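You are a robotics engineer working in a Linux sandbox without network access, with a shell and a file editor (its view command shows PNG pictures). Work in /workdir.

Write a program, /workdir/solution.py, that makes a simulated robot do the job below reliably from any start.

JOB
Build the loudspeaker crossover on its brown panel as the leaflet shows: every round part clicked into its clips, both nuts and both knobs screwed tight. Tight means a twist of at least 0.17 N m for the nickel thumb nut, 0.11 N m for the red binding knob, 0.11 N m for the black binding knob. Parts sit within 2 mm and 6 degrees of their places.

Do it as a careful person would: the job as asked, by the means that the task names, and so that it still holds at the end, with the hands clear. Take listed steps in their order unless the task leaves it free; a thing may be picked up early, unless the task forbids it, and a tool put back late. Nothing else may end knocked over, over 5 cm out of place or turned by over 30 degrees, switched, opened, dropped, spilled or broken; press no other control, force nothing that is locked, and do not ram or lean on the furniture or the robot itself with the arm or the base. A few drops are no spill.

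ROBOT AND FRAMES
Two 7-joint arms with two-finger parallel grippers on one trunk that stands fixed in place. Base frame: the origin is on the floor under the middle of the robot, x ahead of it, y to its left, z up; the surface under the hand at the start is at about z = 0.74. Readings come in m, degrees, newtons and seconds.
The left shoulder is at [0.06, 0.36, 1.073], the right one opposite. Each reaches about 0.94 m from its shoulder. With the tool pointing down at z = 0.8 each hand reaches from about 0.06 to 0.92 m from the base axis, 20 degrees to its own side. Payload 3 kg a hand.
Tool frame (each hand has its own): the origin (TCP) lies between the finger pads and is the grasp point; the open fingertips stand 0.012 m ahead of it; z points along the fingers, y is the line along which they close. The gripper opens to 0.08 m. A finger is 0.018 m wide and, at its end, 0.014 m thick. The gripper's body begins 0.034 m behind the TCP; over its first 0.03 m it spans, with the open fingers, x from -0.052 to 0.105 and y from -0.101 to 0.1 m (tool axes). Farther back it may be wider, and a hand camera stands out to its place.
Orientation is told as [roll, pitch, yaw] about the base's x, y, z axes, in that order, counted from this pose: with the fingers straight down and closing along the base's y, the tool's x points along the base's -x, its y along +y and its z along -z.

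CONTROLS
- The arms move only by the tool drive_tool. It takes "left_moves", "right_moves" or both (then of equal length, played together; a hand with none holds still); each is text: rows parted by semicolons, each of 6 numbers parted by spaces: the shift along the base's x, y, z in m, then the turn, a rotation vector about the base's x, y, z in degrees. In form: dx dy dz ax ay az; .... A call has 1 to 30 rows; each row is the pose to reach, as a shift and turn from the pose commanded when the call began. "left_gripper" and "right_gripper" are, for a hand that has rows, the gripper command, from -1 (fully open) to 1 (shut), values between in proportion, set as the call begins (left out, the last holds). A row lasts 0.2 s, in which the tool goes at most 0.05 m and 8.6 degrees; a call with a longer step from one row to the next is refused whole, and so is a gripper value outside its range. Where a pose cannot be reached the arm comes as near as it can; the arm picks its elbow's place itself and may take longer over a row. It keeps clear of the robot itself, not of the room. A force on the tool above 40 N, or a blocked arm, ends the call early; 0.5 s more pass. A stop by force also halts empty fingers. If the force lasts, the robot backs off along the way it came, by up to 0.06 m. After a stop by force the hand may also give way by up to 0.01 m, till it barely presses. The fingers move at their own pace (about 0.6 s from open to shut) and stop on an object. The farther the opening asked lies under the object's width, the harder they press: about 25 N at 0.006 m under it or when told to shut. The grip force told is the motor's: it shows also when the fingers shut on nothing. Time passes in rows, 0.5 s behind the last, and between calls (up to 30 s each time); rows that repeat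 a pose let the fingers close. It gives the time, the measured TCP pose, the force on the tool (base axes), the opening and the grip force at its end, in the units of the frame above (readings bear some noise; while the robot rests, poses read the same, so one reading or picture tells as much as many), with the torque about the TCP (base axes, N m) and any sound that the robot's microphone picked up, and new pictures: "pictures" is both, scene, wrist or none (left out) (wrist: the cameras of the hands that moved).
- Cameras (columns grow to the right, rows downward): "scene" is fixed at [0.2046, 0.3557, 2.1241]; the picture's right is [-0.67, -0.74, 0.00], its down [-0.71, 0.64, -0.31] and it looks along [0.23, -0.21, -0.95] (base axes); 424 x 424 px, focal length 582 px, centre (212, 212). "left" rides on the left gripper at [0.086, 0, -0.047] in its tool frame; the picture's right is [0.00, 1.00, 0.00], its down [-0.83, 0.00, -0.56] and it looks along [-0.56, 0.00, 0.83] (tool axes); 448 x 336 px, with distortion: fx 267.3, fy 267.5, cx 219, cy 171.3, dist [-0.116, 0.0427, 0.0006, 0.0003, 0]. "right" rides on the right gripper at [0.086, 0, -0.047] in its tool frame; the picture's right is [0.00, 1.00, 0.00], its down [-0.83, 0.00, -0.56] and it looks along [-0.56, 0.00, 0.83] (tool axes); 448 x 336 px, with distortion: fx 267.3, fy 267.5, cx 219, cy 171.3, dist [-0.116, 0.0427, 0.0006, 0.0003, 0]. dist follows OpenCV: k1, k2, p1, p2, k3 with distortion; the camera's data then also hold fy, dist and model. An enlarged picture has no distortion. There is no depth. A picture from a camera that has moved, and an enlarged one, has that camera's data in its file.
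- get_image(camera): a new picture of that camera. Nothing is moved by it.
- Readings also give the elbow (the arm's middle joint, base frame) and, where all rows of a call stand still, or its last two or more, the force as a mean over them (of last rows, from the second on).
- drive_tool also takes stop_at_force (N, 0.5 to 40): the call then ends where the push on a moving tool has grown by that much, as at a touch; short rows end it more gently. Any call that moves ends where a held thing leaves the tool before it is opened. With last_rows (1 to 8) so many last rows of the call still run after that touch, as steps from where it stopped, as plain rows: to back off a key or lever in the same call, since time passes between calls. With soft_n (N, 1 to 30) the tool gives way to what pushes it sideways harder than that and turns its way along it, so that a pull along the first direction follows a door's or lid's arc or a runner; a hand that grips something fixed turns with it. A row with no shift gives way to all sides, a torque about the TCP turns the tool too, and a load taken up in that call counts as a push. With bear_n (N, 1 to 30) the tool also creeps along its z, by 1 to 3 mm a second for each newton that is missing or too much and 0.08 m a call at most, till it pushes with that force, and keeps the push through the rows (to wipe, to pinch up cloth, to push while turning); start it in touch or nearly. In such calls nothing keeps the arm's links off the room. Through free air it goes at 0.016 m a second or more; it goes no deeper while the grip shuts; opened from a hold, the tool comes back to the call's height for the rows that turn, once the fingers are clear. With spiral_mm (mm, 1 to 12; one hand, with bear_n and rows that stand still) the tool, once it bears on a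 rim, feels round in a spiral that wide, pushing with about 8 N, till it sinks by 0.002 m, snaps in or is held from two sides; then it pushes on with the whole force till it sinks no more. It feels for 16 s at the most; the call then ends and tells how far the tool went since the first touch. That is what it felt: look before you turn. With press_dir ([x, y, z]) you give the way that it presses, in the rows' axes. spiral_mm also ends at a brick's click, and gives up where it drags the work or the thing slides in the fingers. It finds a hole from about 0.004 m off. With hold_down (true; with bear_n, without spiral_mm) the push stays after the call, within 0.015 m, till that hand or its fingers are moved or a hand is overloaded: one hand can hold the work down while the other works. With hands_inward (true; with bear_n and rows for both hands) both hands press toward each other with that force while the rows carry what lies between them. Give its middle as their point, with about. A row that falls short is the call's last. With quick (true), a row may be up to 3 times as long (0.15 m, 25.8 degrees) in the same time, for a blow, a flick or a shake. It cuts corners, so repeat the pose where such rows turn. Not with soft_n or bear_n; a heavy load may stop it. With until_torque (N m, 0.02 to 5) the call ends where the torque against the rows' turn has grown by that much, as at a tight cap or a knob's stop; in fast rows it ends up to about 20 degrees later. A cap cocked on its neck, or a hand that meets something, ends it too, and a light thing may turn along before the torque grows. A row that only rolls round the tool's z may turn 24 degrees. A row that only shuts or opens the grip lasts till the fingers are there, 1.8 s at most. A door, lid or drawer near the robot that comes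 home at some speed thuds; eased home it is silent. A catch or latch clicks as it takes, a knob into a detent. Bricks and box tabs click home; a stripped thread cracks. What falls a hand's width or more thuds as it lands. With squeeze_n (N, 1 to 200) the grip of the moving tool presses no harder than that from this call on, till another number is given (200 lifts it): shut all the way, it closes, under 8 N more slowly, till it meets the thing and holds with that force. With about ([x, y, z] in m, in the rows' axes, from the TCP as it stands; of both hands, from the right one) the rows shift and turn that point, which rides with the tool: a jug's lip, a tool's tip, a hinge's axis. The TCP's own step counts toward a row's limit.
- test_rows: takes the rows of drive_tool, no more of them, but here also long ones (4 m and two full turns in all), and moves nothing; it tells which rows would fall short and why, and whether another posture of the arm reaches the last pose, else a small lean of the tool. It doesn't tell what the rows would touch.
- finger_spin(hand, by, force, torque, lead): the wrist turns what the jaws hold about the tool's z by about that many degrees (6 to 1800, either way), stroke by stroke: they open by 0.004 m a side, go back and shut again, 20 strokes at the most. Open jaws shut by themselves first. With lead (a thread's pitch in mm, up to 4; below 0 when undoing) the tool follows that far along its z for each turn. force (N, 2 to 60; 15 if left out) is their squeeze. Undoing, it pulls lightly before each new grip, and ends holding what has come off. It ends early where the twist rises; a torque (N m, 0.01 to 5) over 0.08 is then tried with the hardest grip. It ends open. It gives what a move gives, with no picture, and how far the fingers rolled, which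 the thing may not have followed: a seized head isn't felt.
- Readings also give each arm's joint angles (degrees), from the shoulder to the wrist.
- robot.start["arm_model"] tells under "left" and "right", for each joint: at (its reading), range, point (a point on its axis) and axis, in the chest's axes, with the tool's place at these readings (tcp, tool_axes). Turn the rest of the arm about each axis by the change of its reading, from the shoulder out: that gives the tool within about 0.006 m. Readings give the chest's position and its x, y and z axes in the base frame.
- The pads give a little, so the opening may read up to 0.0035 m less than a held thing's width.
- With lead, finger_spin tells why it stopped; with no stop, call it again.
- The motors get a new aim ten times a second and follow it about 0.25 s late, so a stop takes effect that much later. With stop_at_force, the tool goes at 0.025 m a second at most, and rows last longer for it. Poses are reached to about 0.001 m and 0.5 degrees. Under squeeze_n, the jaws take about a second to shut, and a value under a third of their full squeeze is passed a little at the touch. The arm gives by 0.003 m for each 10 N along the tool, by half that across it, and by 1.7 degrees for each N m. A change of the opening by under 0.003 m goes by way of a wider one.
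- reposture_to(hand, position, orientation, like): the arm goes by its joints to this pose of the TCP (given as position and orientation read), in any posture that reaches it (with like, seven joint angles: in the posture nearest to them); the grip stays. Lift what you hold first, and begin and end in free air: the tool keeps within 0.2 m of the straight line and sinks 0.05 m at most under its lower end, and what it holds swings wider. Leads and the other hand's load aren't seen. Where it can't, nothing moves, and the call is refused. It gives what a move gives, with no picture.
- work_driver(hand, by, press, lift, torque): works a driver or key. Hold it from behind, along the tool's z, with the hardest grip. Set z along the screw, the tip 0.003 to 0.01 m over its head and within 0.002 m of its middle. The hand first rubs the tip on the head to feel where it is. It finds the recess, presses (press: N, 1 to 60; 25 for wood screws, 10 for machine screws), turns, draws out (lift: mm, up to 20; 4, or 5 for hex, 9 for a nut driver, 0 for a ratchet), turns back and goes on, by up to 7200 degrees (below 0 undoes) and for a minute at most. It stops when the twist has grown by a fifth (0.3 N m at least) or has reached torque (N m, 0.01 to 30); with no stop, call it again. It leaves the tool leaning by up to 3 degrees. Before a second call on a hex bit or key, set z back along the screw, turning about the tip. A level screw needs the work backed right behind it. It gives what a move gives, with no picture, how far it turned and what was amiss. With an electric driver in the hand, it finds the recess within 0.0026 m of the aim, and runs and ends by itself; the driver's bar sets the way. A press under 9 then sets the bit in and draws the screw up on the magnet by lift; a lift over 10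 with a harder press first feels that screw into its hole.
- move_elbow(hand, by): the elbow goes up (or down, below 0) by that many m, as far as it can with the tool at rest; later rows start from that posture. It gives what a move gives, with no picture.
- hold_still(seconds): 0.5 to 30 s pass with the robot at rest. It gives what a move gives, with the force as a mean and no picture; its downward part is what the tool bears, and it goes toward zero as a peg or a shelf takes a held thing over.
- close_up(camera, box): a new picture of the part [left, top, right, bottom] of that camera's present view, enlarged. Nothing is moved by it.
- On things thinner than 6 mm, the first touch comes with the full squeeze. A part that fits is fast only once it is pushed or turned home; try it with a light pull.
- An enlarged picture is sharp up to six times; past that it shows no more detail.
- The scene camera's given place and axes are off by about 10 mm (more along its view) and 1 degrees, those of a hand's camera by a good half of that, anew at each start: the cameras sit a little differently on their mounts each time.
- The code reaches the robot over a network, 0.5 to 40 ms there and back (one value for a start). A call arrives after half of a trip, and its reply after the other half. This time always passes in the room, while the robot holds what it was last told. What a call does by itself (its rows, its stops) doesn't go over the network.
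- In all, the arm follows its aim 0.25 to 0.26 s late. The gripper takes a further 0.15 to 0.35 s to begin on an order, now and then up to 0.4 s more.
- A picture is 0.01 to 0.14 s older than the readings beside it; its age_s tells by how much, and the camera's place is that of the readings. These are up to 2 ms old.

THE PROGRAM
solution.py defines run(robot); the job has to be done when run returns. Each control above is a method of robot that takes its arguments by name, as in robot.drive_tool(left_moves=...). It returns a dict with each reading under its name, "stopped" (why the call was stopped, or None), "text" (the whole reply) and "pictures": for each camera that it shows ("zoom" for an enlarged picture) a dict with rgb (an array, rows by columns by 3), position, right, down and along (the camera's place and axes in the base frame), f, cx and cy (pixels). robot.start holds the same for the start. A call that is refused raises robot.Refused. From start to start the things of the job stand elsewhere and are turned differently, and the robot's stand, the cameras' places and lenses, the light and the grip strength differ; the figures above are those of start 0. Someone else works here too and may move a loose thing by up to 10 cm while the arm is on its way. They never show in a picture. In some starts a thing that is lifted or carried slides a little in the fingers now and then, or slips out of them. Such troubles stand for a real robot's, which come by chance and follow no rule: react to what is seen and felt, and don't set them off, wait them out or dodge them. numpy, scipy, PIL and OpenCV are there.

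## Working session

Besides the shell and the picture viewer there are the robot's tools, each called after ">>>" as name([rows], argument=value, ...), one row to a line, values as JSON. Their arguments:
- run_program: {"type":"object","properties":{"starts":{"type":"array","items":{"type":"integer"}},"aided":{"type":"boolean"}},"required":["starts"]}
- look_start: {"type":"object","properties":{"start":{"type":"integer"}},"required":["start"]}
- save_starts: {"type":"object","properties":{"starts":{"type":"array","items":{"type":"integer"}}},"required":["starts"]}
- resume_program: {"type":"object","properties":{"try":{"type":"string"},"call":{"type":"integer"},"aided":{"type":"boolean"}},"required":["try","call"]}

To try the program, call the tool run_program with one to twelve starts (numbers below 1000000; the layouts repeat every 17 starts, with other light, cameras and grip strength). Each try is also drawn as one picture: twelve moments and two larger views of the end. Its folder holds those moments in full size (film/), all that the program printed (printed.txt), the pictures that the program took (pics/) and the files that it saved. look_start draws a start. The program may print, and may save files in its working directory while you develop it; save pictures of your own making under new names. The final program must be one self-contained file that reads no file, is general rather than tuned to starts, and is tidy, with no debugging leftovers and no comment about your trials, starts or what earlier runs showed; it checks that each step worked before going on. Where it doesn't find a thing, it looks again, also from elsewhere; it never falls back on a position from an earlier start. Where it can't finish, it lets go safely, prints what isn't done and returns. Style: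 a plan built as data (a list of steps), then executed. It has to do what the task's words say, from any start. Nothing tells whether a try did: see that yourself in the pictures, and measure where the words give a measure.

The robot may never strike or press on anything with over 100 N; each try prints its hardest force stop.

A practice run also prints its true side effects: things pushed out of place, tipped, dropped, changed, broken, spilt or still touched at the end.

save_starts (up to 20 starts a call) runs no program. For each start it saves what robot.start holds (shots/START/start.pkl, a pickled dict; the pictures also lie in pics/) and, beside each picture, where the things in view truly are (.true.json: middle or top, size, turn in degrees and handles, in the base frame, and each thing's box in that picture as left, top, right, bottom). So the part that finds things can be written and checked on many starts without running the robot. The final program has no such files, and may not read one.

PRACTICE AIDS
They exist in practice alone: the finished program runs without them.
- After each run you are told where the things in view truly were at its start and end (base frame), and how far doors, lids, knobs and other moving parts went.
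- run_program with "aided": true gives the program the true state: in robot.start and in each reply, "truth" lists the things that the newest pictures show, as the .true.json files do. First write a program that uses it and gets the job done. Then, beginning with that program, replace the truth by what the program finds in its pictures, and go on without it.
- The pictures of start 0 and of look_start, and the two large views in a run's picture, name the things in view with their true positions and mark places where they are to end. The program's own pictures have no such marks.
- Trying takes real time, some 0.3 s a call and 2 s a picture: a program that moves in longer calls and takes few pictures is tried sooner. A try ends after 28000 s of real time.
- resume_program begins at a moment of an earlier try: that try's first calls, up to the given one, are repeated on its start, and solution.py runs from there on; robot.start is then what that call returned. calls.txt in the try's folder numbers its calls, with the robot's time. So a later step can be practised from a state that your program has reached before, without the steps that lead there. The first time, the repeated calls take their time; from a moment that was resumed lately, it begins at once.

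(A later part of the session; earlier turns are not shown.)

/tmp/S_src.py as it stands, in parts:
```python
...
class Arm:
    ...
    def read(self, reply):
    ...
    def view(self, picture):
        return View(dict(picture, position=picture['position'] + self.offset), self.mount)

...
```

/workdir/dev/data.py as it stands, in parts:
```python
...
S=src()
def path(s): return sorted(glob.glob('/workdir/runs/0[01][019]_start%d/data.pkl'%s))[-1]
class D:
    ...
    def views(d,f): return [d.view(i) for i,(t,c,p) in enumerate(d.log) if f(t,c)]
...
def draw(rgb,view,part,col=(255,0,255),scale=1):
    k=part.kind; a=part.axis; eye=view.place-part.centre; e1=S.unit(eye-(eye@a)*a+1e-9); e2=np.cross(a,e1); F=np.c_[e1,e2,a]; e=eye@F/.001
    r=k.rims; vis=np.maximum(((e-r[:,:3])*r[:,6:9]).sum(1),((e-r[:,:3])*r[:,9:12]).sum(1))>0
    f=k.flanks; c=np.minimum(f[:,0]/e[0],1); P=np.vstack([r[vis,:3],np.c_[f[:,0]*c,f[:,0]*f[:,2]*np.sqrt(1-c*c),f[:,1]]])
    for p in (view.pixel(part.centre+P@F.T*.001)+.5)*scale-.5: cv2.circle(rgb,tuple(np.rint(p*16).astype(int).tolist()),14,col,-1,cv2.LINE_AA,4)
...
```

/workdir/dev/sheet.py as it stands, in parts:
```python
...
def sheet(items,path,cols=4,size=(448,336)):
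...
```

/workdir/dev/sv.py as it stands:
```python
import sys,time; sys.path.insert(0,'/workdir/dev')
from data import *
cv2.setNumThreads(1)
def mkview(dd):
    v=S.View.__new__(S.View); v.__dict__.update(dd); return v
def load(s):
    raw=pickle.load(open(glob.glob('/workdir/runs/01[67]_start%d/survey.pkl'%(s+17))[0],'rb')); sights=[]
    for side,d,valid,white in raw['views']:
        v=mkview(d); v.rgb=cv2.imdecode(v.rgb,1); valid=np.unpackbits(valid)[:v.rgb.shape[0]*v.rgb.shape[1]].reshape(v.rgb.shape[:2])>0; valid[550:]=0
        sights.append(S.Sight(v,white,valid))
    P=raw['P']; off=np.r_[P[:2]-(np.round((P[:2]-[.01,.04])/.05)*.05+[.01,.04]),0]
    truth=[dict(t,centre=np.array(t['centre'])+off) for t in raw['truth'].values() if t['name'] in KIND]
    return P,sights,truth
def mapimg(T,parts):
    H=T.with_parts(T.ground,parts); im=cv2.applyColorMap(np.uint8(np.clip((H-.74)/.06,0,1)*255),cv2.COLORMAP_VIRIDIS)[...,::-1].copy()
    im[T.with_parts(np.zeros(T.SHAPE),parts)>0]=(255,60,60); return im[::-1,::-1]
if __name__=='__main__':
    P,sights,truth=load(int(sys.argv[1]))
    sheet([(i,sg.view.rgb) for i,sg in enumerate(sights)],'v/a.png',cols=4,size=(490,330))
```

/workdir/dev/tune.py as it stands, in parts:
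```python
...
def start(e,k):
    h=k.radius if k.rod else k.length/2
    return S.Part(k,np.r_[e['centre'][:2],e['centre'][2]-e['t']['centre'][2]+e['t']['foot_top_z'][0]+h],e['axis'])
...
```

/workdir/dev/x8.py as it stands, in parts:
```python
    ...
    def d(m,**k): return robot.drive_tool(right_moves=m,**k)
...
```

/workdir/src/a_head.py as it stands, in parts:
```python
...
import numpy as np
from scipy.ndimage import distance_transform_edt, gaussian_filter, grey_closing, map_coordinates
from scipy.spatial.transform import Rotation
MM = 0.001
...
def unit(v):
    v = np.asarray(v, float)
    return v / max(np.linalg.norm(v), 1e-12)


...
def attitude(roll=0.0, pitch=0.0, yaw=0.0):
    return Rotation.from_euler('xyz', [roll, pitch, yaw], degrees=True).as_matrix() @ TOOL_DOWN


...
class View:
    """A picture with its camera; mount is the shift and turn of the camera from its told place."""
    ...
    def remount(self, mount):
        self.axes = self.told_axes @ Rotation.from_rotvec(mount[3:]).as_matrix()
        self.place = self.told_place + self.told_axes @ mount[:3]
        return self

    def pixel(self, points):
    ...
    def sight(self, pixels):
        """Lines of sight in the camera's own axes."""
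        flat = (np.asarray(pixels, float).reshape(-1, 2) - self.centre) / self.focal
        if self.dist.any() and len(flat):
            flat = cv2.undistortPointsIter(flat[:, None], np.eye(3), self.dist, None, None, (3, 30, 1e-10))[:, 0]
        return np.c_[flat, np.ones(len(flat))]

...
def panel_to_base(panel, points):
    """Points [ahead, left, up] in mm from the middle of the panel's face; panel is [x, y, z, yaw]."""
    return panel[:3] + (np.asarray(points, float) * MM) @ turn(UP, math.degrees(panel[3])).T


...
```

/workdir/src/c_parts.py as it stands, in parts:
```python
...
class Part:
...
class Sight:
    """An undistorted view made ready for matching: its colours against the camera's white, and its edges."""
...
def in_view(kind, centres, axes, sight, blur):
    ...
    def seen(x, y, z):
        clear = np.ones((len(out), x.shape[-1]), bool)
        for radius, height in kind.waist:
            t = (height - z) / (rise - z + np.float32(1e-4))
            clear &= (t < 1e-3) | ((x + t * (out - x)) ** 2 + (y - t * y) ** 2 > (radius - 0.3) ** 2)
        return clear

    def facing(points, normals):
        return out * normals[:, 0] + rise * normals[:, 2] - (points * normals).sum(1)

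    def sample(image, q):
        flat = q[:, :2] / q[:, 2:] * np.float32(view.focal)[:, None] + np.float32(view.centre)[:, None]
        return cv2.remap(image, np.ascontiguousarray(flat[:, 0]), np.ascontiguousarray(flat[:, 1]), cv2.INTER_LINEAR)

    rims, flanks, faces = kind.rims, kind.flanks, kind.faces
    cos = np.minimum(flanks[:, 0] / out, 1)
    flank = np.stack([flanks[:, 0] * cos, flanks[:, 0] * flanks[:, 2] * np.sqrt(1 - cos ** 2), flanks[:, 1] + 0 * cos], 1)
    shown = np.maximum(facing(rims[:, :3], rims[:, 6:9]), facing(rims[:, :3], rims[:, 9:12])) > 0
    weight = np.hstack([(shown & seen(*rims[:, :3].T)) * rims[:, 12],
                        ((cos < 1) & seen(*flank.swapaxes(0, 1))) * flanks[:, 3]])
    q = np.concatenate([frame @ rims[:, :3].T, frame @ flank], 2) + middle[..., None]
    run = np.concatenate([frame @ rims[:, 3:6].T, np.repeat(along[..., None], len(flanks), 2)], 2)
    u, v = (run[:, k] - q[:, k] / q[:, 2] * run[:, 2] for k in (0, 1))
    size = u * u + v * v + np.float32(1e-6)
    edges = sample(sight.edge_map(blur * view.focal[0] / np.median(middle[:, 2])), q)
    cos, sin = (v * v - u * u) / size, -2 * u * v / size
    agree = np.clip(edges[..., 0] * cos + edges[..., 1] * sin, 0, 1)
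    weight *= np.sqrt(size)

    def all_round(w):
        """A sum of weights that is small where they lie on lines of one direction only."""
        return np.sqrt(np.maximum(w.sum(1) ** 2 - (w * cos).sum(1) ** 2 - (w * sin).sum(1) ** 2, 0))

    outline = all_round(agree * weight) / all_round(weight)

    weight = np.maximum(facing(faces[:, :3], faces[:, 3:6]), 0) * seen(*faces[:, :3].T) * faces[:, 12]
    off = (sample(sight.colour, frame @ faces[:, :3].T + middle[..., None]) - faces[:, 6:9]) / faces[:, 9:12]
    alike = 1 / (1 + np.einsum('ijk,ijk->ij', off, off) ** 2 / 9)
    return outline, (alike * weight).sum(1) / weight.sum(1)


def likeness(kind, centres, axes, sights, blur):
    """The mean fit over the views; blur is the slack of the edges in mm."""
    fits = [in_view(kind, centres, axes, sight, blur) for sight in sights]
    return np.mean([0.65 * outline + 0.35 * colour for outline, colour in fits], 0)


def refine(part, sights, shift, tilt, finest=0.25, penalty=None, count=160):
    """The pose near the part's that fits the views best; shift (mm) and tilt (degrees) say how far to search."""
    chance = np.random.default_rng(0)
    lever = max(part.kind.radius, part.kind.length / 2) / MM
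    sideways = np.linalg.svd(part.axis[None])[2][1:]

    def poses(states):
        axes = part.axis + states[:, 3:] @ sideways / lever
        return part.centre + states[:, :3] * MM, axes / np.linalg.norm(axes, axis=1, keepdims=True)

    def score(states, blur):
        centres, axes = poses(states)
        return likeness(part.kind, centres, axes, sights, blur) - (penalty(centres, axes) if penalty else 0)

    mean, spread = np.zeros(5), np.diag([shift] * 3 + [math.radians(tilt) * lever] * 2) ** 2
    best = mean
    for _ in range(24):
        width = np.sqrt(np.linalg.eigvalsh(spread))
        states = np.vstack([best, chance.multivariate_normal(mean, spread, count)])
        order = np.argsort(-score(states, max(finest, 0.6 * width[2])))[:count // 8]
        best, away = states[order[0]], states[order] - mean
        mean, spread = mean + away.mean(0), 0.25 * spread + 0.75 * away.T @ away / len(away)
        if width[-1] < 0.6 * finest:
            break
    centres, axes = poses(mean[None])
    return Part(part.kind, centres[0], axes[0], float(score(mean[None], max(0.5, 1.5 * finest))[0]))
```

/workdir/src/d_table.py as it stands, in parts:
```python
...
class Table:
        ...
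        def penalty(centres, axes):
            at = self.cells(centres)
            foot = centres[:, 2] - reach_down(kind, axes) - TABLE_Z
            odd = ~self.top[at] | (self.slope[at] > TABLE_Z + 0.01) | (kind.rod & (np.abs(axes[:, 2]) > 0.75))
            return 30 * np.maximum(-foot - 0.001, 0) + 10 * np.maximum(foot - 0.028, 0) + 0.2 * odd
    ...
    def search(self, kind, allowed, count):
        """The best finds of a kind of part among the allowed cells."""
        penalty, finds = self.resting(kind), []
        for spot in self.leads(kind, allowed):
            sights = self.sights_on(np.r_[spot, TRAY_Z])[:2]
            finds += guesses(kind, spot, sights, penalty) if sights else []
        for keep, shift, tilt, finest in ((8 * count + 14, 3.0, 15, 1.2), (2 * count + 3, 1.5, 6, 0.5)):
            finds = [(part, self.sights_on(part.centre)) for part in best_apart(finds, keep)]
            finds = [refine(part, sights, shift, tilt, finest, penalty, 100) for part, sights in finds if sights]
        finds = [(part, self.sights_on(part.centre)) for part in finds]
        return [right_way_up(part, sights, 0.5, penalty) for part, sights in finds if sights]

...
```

```bash
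cd /workdir && cut -c1-420 runs/018_start13/log.txt; cat /tmp/sv2.out | tail -n +5
```

```text
start 163.3 175.3 [-0.07, 0.04, 0.01] [0.3, -0.6, 0.6] 0.0223 28.5 None [] [('nickel th', [0.661, 0.097, 0.786], 71.0), ('nickel th', [0.554, -0.218, 0.759], -113.0)]
open 164.4 175.3 [-0.01, 0.01, 0.0] [-0.6, -0.4, -0.1] 0.0333 0.0 None [] [('nickel th', [0.661, 0.097, 0.786], 71.0), ('nickel th', [0.554, -0.218, 0.759], -113.0)]
back 167.0 -88.4 [0.06, 0.01, 0.01] [0.8, 0.2, 0.6] 0.0333 0.0 None [] [('nickel th', [0.661, 0.097, 0.786], 73.0), ('nickel th', [0.554, -0.218, 0.759], -113.0)]
shut 168.1 -88.4 [0.02, 0.04, 0.0] [-3.5, 1.1, 0.3] 0.0223 28.8 None [] [('nickel th', [0.662, 0.098, 0.786], 73.0), ('nickel th', [0.554, -0.218, 0.759], -113.0)]
tight0.14 170.9 -97.5 [0.05, 0.05, -0.1] [0.8, -0.8, 1.4] 0.0225 29.3 stopped in row 8 (right hand): the torque grew by the amount asked; the commanded pose is now the measured one ['stopped in row 8 (right hand): the torque grew by the amount asked; the commanded pose is now the measured one'] [('nickel th', [0.662, 0.098, 0.786], 66.0), ('nickel th', [0.554, -0.218, 0.759], -113.0)]
hold 171.9 -97.4 [-0.03, -0.03, -0.05] [-0.8, -0.1, 0.5] 0.0225 28.8 None [] [('nickel th', [0.662, 0.098, 0.786], 66.0), ('nickel th', [0.554, -0.218, 0.759], -113.0)]
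open 173.0 -97.4 [-0.03, -0.02, 0.03] [-0.7, 0.6, 0.1] 0.0336 0.1 None [] [('nickel th', [0.662, 0.098, 0.786], 66.0), ('nickel th', [0.554, -0.218, 0.759], -113.0)]
shut 174.2 -97.4 [0.01, 0.02, -0.02] [0.4, -0.8, -0.1] 0.0222 28.7 None [] [('nickel th', [0.662, 0.098, 0.786], 66.0), ('nickel th', [0.554, -0.218, 0.759], -113.0)]
tight0.17 175.4 -100.4 [-0.03, -0.02, -0.07] [1.4, 0.2, 0.2] 0.0222 29.5 stopped in row 3 (right hand): the torque grew by the amount asked; the commanded pose is now the measured one ['stopped in row 3 (right hand): the torque grew by the amount asked; the commanded pose is now the measured one'] [('nickel th', [0.662, 0.098, 0.786], 64.0), ('nickel th', [0.554, -0.218, 0.759], -113.0)]
hold 176.4 -100.3 [-0.03, -0.02, -0.02] [-0.2, 0.2, -1.0] 0.0222 28.9 None [] [('nickel th', [0.662, 0.098, 0.786], 64.0), ('nickel th', [0.554, -0.218, 0.759], -113.0)]
open 177.5 -100.3 [0.03, -0.03, -0.01] [0.3, 0.4, 0.7] 0.0332 0.1 None [] [('nickel th', [0.662, 0.098, 0.786], 64.0), ('nickel th', [0.554, -0.218, 0.759], -113.0)]
shut 178.7 -100.3 [0.0, -0.04, 0.01] [0.2, -0.4, 0.1] 0.0227 29.2 None [] [('nickel th', [0.662, 0.098, 0.786], 64.0), ('nickel th', [0.554, -0.218, 0.759], -113.0)]
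tight0.20 181.3 -107.0 [0.03, 0.06, -0.12] [0.5, 0.9, 0.4] 0.0227 28.8 stopped in row 5 (right hand): the torque grew by the amount asked; the commanded pose is now the measured one ['stopped in row 5 (right hand): the torque grew by the amount asked; the commanded pose is now the measured one'] [('nickel th', [0.662, 0.098, 0.786], 58.0), ('nickel th', [0.554, -0.218, 0.759], -113.0)]
hold 182.4 -106.8 [-0.07, -0.09, -0.02] [-0.3, -0.2, -0.1] 0.0227 29.2 None [] [('nickel th', [0.662, 0.098, 0.786], 59.0), ('nickel th', [0.554, -0.218, 0.759], -113.0)]
open 183.5 -106.8 [-0.01, 0.02, 0.02] [1.0, -0.3, -0.8] 0.0333 0.0 None [] [('nickel th', [0.662, 0.098, 0.786], 59.0), ('nickel th', [0.554, -0.218, 0.759], -113.0)]
shut 184.6 -106.8 [0.0, -0.04, 0.02] [0.2, 0.1, 0.6] 0.0221 28.8 None [] [('nickel th', [0.662, 0.098, 0.786], 59.0), ('nickel th', [0.554, -0.218, 0.759], -113.0)]
tight0.25 186.8 -112.2 [0.02, 0.04, -0.04] [-0.4, -1.1, 0.2] 0.0221 29.3 stopped in row 5 (right hand): the torque grew by the amount asked; the commanded pose is now the measured one ['stopped in row 5 (right hand): the torque grew by the amount asked; the commanded pose is now the measured one'] [('nickel th', [0.662, 0.098, 0.786], 55.0), ('nickel th', [0.554, -0.218, 0.759], -113.0)]
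hold 187.8 -112.1 [-0.05, -0.02, -0.02] [0.5, -0.2, 0.0] 0.0221 28.7 None [] [('nickel th', [0.662, 0.098, 0.786], 55.0), ('nickel th', [0.554, -0.218, 0.759], -113.0)]
open 189.0 -112.1 [0.01, 0.0, 0.01] [-0.2, -0.3, -0.7] 0.0334 0.1 None [] [('nickel th', [0.662, 0.098, 0.786], 55.0), ('nickel th', [0.554, -0.218, 0.759], -113.0)]
spin 201.6 -122.8 [0.01, -0.02, 0.03] [0.5, -0.3, 0.5] 0.0356 0.1 the twist at the wrist rose to the torque asked for ['fingers rolled: 1.0', 'strokes: 2', 'stopped: the twist at the wrist rose to the torque asked for'] [('nickel th', [0.662, 0.098, 0.786], 48.0), ('nickel th', [0.554, -0.218, 0.759], -113.0)]
spin 217.5 176.4 [-0.03, 0.01, -0.01] [0.7, 0.1, 0.0] 0.0356 0.0 the twist at the wrist rose to the torque asked for ['fingers rolled: 48.0', 'strokes: 2', 'stopped: the twist at the wrist rose to the torque asked for'] [('nickel th', [0.662, 0.098, 0.786], 47.0), ('nickel th', [0.554, -0.218, 0.759], -113.0)]
shut 218.6 176.5 [-0.11, 0.01, -0.01] [0.2, 1.4, 0.5] 0.0225 29.6 None [] [('nickel th', [0.662, 0.098, 0.786], 47.0), ('nickel th', [0.554, -0.218, 0.759], -113.0)]
shut 219.7 176.5 [-0.15, 0.05, 0.11] [0.1, 0.3, -0.3] 0.0225 28.7 None [] [('nickel th', [0.662, 0.098, 0.786], 47.0), ('nickel th', [0.554, -0.218, 0.759], -113.0)]
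4 17 t1 40 0 [] BAD [] FALSE ['white speak 0.57 e463.5', 'white speak 0.52 e158.4']
5 17 t1 38 0 [] BAD [] FALSE ['white speak 0.51 e186.3', 'white speak 0.50 e147.5']
7 17 t1 41 0 [] BAD ['green power 0.62 e0.5', 'green power 0.60 e0.6'] FALSE ['white speak 0.52 e130.4', 'white speak 0.50 e337.6']
6 17 t1 43 0 [] BAD ['green power 0.61 e0.9', 'green power 0.60 e0.4'] FALSE ['nickel thum 0.54 e142.7', 'white speak 0.50 e225.2']
8 17 t1 42 0 [] BAD [] FALSE ['white speak 0.52 e141.3', 'white speak 0.51 e147.0']
9 17 t1 42 0 [] BAD ['green power 0.70 e15.5', 'white speak 0.67 e366.8', 'green power 0.60 e1.0'] FALSE ['white speak 0.50 e537.4', 'white speak 0.49 e258.2']
10 17 t1 40 0 [] BAD [] FALSE ['nickel thum 0.49 e299.4', 'white speak 0.49 e261.9']
11 17 t1 40 0 [] BAD ['red binding 0.62 e0.3', 'green power 0.61 e1.1'] FALSE ['nickel thum 0.60 e191.2', 'white speak 0.52 e441.7']
12 17 t1 43 0 [] BAD ['white speak 0.68 e239.2', 'green power 0.61 e0.6', 'green power 0.61 e0.8'] FALSE ['white speak 0.57 e505.8', 'white speak 0.50 e124.3']
13 17 t1 42 0 [] BAD [] FALSE ['white speak 0.55 e608.5', 'white speak 0.53 e229.8']
14 17 t1 41 0 [] BAD ['green power 0.57 e0.2'] FALSE ['white speak 0.53 e44.7', 'nickel thum 0.52 e497.9']
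15 16 t1 44 0 ['red post collar'] BAD ['green power 0.60 e0.9'] FALSE ['red post co 0.56 e277.5', 'red post co 0.56 e278.0']
16 17 t1 34 0 [] BAD ['green power 0.62 e0.9'] FALSE ['white speak 0.56 e242.1', 'black post  0.54 e301.2']
```

```bash
cd /workdir
cat > dev/t7.py <<'E'
import sys; sys.path.insert(0,'/workdir/dev')
from sv import *
raw=pickle.load(open(path(13),'rb')); d=D(13)
v=[v for v in d.views(lambda t,c:t=='survey0' and c=='right') if v.whole][0]
s=pickle.load(open('shots/0/start.pkl','rb')); w=S.View(s['pictures']['right']); ax=S.attitude(*s['right_orientation'])
lp=ax.T@(w.place-s['right_position']); la=ax.T@w.axes
V=pickle.load(open('runs/015_start13/views.pkl','rb')); z=mkview(V['black bind0'])
def tool(v,m):
    v.told_place=lp; v.told_axes=la; v.remount(m); return v
m=d.cal['right'][1]; tool(v,m); tool(z,m)
items=[]
for vv,op,sc in((v,80,2),(z,0,2)):
    im=cv2.resize(vv.rgb,None,fx=sc,fy=sc,interpolation=cv2.INTER_CUBIC)
    for zz in (12.5,0,-10,-20,-30):
        for y in range(0,36,5):
            for sg in(-1,1):
                p=(vv.pixel(np.array([9.5,sg*(op/2+y),zz])*.001)+.5)*sc; cv2.circle(im,tuple(int(a) for a in p),2,(255,0,0) if y%10==0 else (255,255,0),-1)
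    items.append((op,im))
P,sights,truth=load(16)
for i in (3,11):
    g=sights[i].view; im=cv2.resize(g.rgb,None,fx=2,fy=2,interpolation=cv2.INTER_CUBIC)
    for a,b,r,L in[(-15,86,13,56),(-62,86,12,58),(-10,0,10,50),(-58,0,8,46),(10,-86,7,52),(-27,-86,7,52),(-64,-86,7,46)]:
        for sa in(-1,1):
            for sb in(-1,1):
                for e in(-3,3):
                    p=(g.pixel(S.panel_to_base(P,[a+sa*(r+2),b+sb*(L/2-3.5)+e,5+2*r]))+.5)*2; cv2.circle(im,tuple(int(x) for x in p),3,(255,0,255),-1)
    items.append((i,im[:672,200:1096] if i==3 else im[:672,700:1596]))
sheet(items,'v/c.png',cols=2,size=(896,672))
E
timeout 100 python3 dev/t7.py
```

```text
(no output)
```

View /workdir/v/c.png

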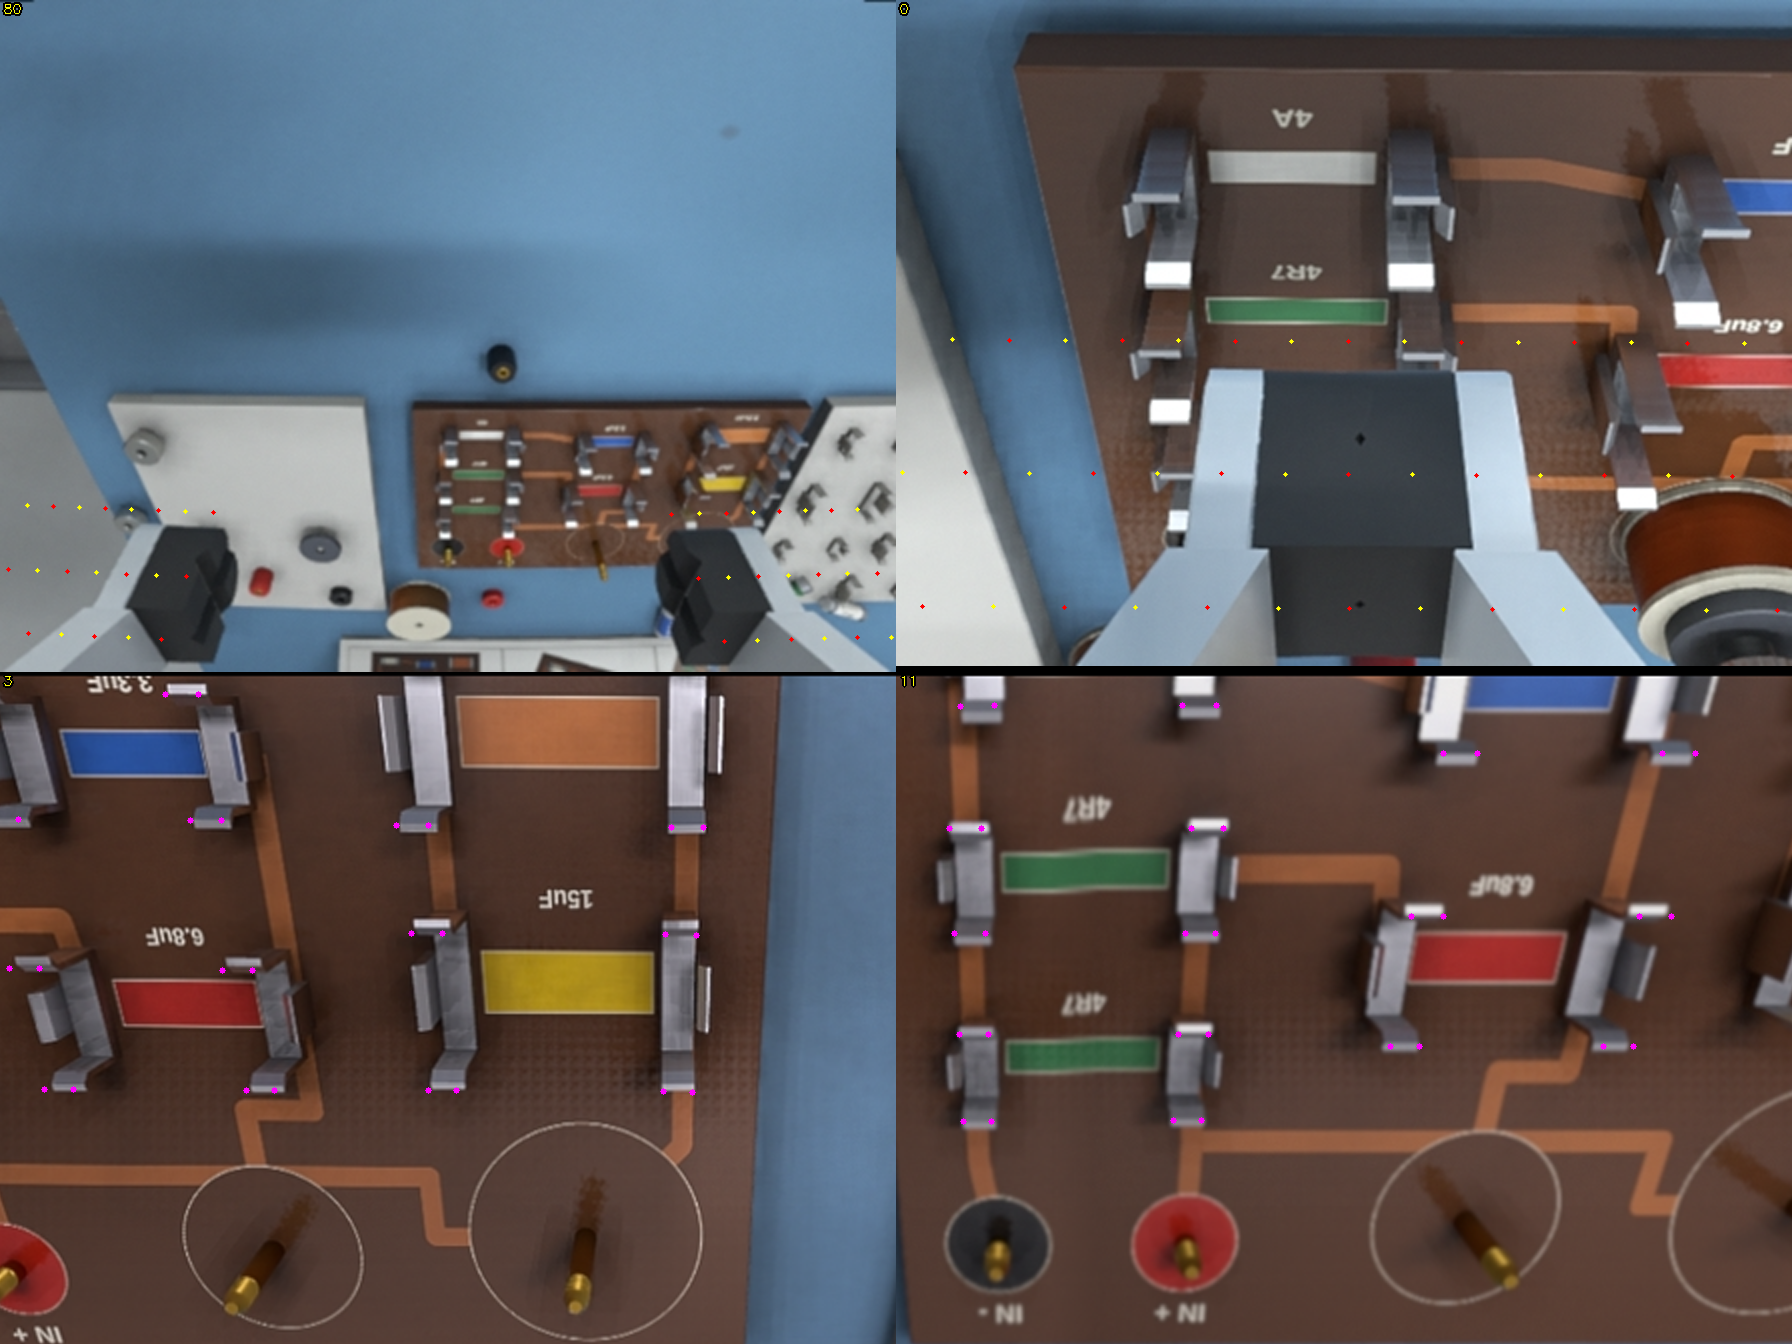

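```bash
cd /workdir
python3 - <<'E'
s=open('src/c_parts.py').read()
a=s.index("def refine(")
s=s[:a]+'''def refine(part, sights, shift, tilt, finest=0.25, penalty=None, frame=np.eye(3), count=140):
    """The pose near the part's that fits the views best. Shift (mm) and tilt (degrees) say how far to search, in one
    number or in one for each axis of the frame."""
    chance = np.random.default_rng(0)
    lever = max(part.kind.radius, part.kind.length / 2) / MM
    sideways = np.linalg.svd(part.axis[None])[2][1:]

    def poses(states):
        axes = part.axis + states[:, 3:] @ sideways / lever
        return part.centre + states[:, :3] * MM, axes / np.linalg.norm(axes, axis=1, keepdims=True)

    def score(states, blur):
        centres, axes = poses(states)
        return likeness(part.kind, centres, axes, sights, blur) - (penalty(centres, axes) if penalty else 0)

    ways = block_diag(frame * shift, sideways @ np.cross(frame.T, part.axis).T * np.radians(tilt) * lever)
    best, mean, spread = np.zeros(5), np.zeros(5), ways @ ways.T
    for _ in range(24):
        width, ways = np.linalg.eigh(spread)
        width = np.sqrt(np.abs(width))
        states = np.vstack([best, mean + chance.normal(size=(count, 5)) @ (ways * width).T])
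        order = np.argsort(-score(states, max(finest, 0.5 * width[3])))[:count // 8]
        best, away = states[order[0]], states[order] - mean
        mean, spread = mean + away.mean(0), 0.25 * spread + 0.75 * away.T @ away / len(away)
        if width[-1] < 0.6 * finest:
            break
    centres, axes = poses(mean[None])
    return Part(part.kind, centres[0], axes[0], float(score(mean[None], max(0.5, 1.5 * finest))[0]))
'''
s=s.replace('''    weight *= np.sqrt(size)
''','''    weight *= np.sqrt(size) * within(q)
''')
s=s.replace('''    def sample(image, q):
        flat = q[:, :2] / q[:, 2:] * np.float32(view.focal)[:, None] + np.float32(view.centre)[:, None]
        return cv2.remap(image, np.ascontiguousarray(flat[:, 0]), np.ascontiguousarray(flat[:, 1]), cv2.INTER_LINEAR)
''','''    def sample(image, q):
        """The image's values at points in the camera's axes, and a weight that is small for those outside it."""
        x, y = (q[:, k] / q[:, 2] * np.float32(view.focal[k]) + np.float32(view.centre[k]) for k in (0, 1))
        within = (x > 0) & (y > 0) & (x < view.size[0] - 1) & (y < view.size[1] - 1)
        return cv2.remap(image, x, y, cv2.INTER_LINEAR), np.where(within, np.float32(1), np.float32(0.3))
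''')
s=s.replace("    edges = sample(","    edges, within = sample(").replace("* within(q)","* within")
s=s.replace('''    weight = np.maximum(facing(faces[:, :3], faces[:, 3:6]), 0) * seen(*faces[:, :3].T) * faces[:, 12]
    off = (sample(sight.colour, frame @ faces[:, :3].T + middle[..., None]) - faces[:, 6:9]) / faces[:, 9:12]
''','''    colours, within = sample(sight.colour, frame @ faces[:, :3].T + middle[..., None])
    weight = np.maximum(facing(faces[:, :3], faces[:, 3:6]), 0) * seen(*faces[:, :3].T) * faces[:, 12] * within
    off = (colours - faces[:, 6:9]) / faces[:, 9:12]
''')
s=s.replace("all_round(agree * weight) / all_round(weight)","all_round(agree * weight) / (all_round(weight) + 1e-6)").replace("(alike * weight).sum(1) / weight.sum(1)","(alike * weight).sum(1) / (weight.sum(1) + 1e-6)")
open('src/c_parts.py','w').write(s)
s=open('src/d_table.py').read()
s=s.replace("finest, penalty, 100)","finest, penalty, count=100)")
open('src/d_table.py','w').write(s)
s=open('src/a_head.py').read()
s=s.replace("from scipy.ndimage","from scipy.linalg import block_diag\nfrom scipy.ndimage")
open('src/a_head.py','w').write(s)
E
cat > dev/t8.py <<'E'
import sys; sys.path.insert(0,'/workdir/dev')
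from sv import *
s=pickle.load(open('shots/0/start.pkl','rb')); w=S.View(s['pictures']['right']); ax=S.attitude(*s['right_orientation'])
lp=ax.T@(w.place-s['right_position']); la=ax.T@w.axes; print(lp)
V=pickle.load(open('runs/015_start13/views.pkl','rb')); items=[]
for n,k,z in(('small air',S.SMALL_COIL,6),('clamp',S.DISC,8.5),('nickel',S.NUT,9.5),('black post',S.BLACK_COLLAR,10)):
    for i in range(3):
        v=mkview(V[n+str(i)]); m=np.r_[v.told_axes.T@(v.place-v.told_place),S.Rotation.from_matrix(v.told_axes.T@v.axes).as_rotvec()]
        v.told_place=lp; v.told_axes=la; v.remount(m)
        sg=S.Sight(v,[4.85,0,-.03]); t=time.time()
        q=S.refine(S.Part(k,np.array([.002,0,z*.001-.002]),S.unit([.1,0,-1])),[sg],(3,.7,3),(1,10,1),.15)
        print(n,i,(q.centre*1000-[0,0,z]).round(2),np.degrees(q.axis[:2]).round(1),round(q.match,2),round(time.time()-t,2))
        im=v.rgb.copy(); draw(im,v,q); items.append((n,im))
print(m*1000)
sheet(items,'v/c.png',cols=4,size=(440,330))
E
timeout 100 python3 dev/t8.py
```

```text
[ 0.085   0.0012 -0.0475]
small air 0 [1.15 1.13 1.6 ] [ 2.6 -0.5] 0.8 0.04
small air 1 [1.   1.08 2.08] [ 2.6 -0.1] 0.8 0.04
small air 2 [1.09 1.07 2.07] [ 2.4 -0.1] 0.79 0.04
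clamp 0 [ 0.03  1.1  -0.08] [ 0.6 -1.3] 0.79 0.03
clamp 1 [-0.03  1.06 -0.03] [ 0.7 -1.3] 0.86 0.03
clamp 2 [ 0.17  1.04 -0.17] [ 0.7 -1.4] 0.78 0.03
nickel 0 [0.87 1.34 7.55] [-0.7 -1.3] 0.89 0.04
nickel 1 [0.12 1.08 8.4 ] [ 4.7 -0. ] 0.82 0.04
nickel 2 [0.85 1.11 8.15] [-1.2 -0.4] 0.84 0.04
black post 0 [-1.24  0.99  2.21] [0.7 0.7] 0.82 0.03
black post 1 [-0.81  1.02  1.87] [0.7 1.2] 0.81 0.03
black post 2 [-1.21  1.04  2.14] [ 1.4 -0.4] 0.78 0.03
[-1.6624 -0.6864  1.7316  1.2042 -3.411  -2.304 ]
```

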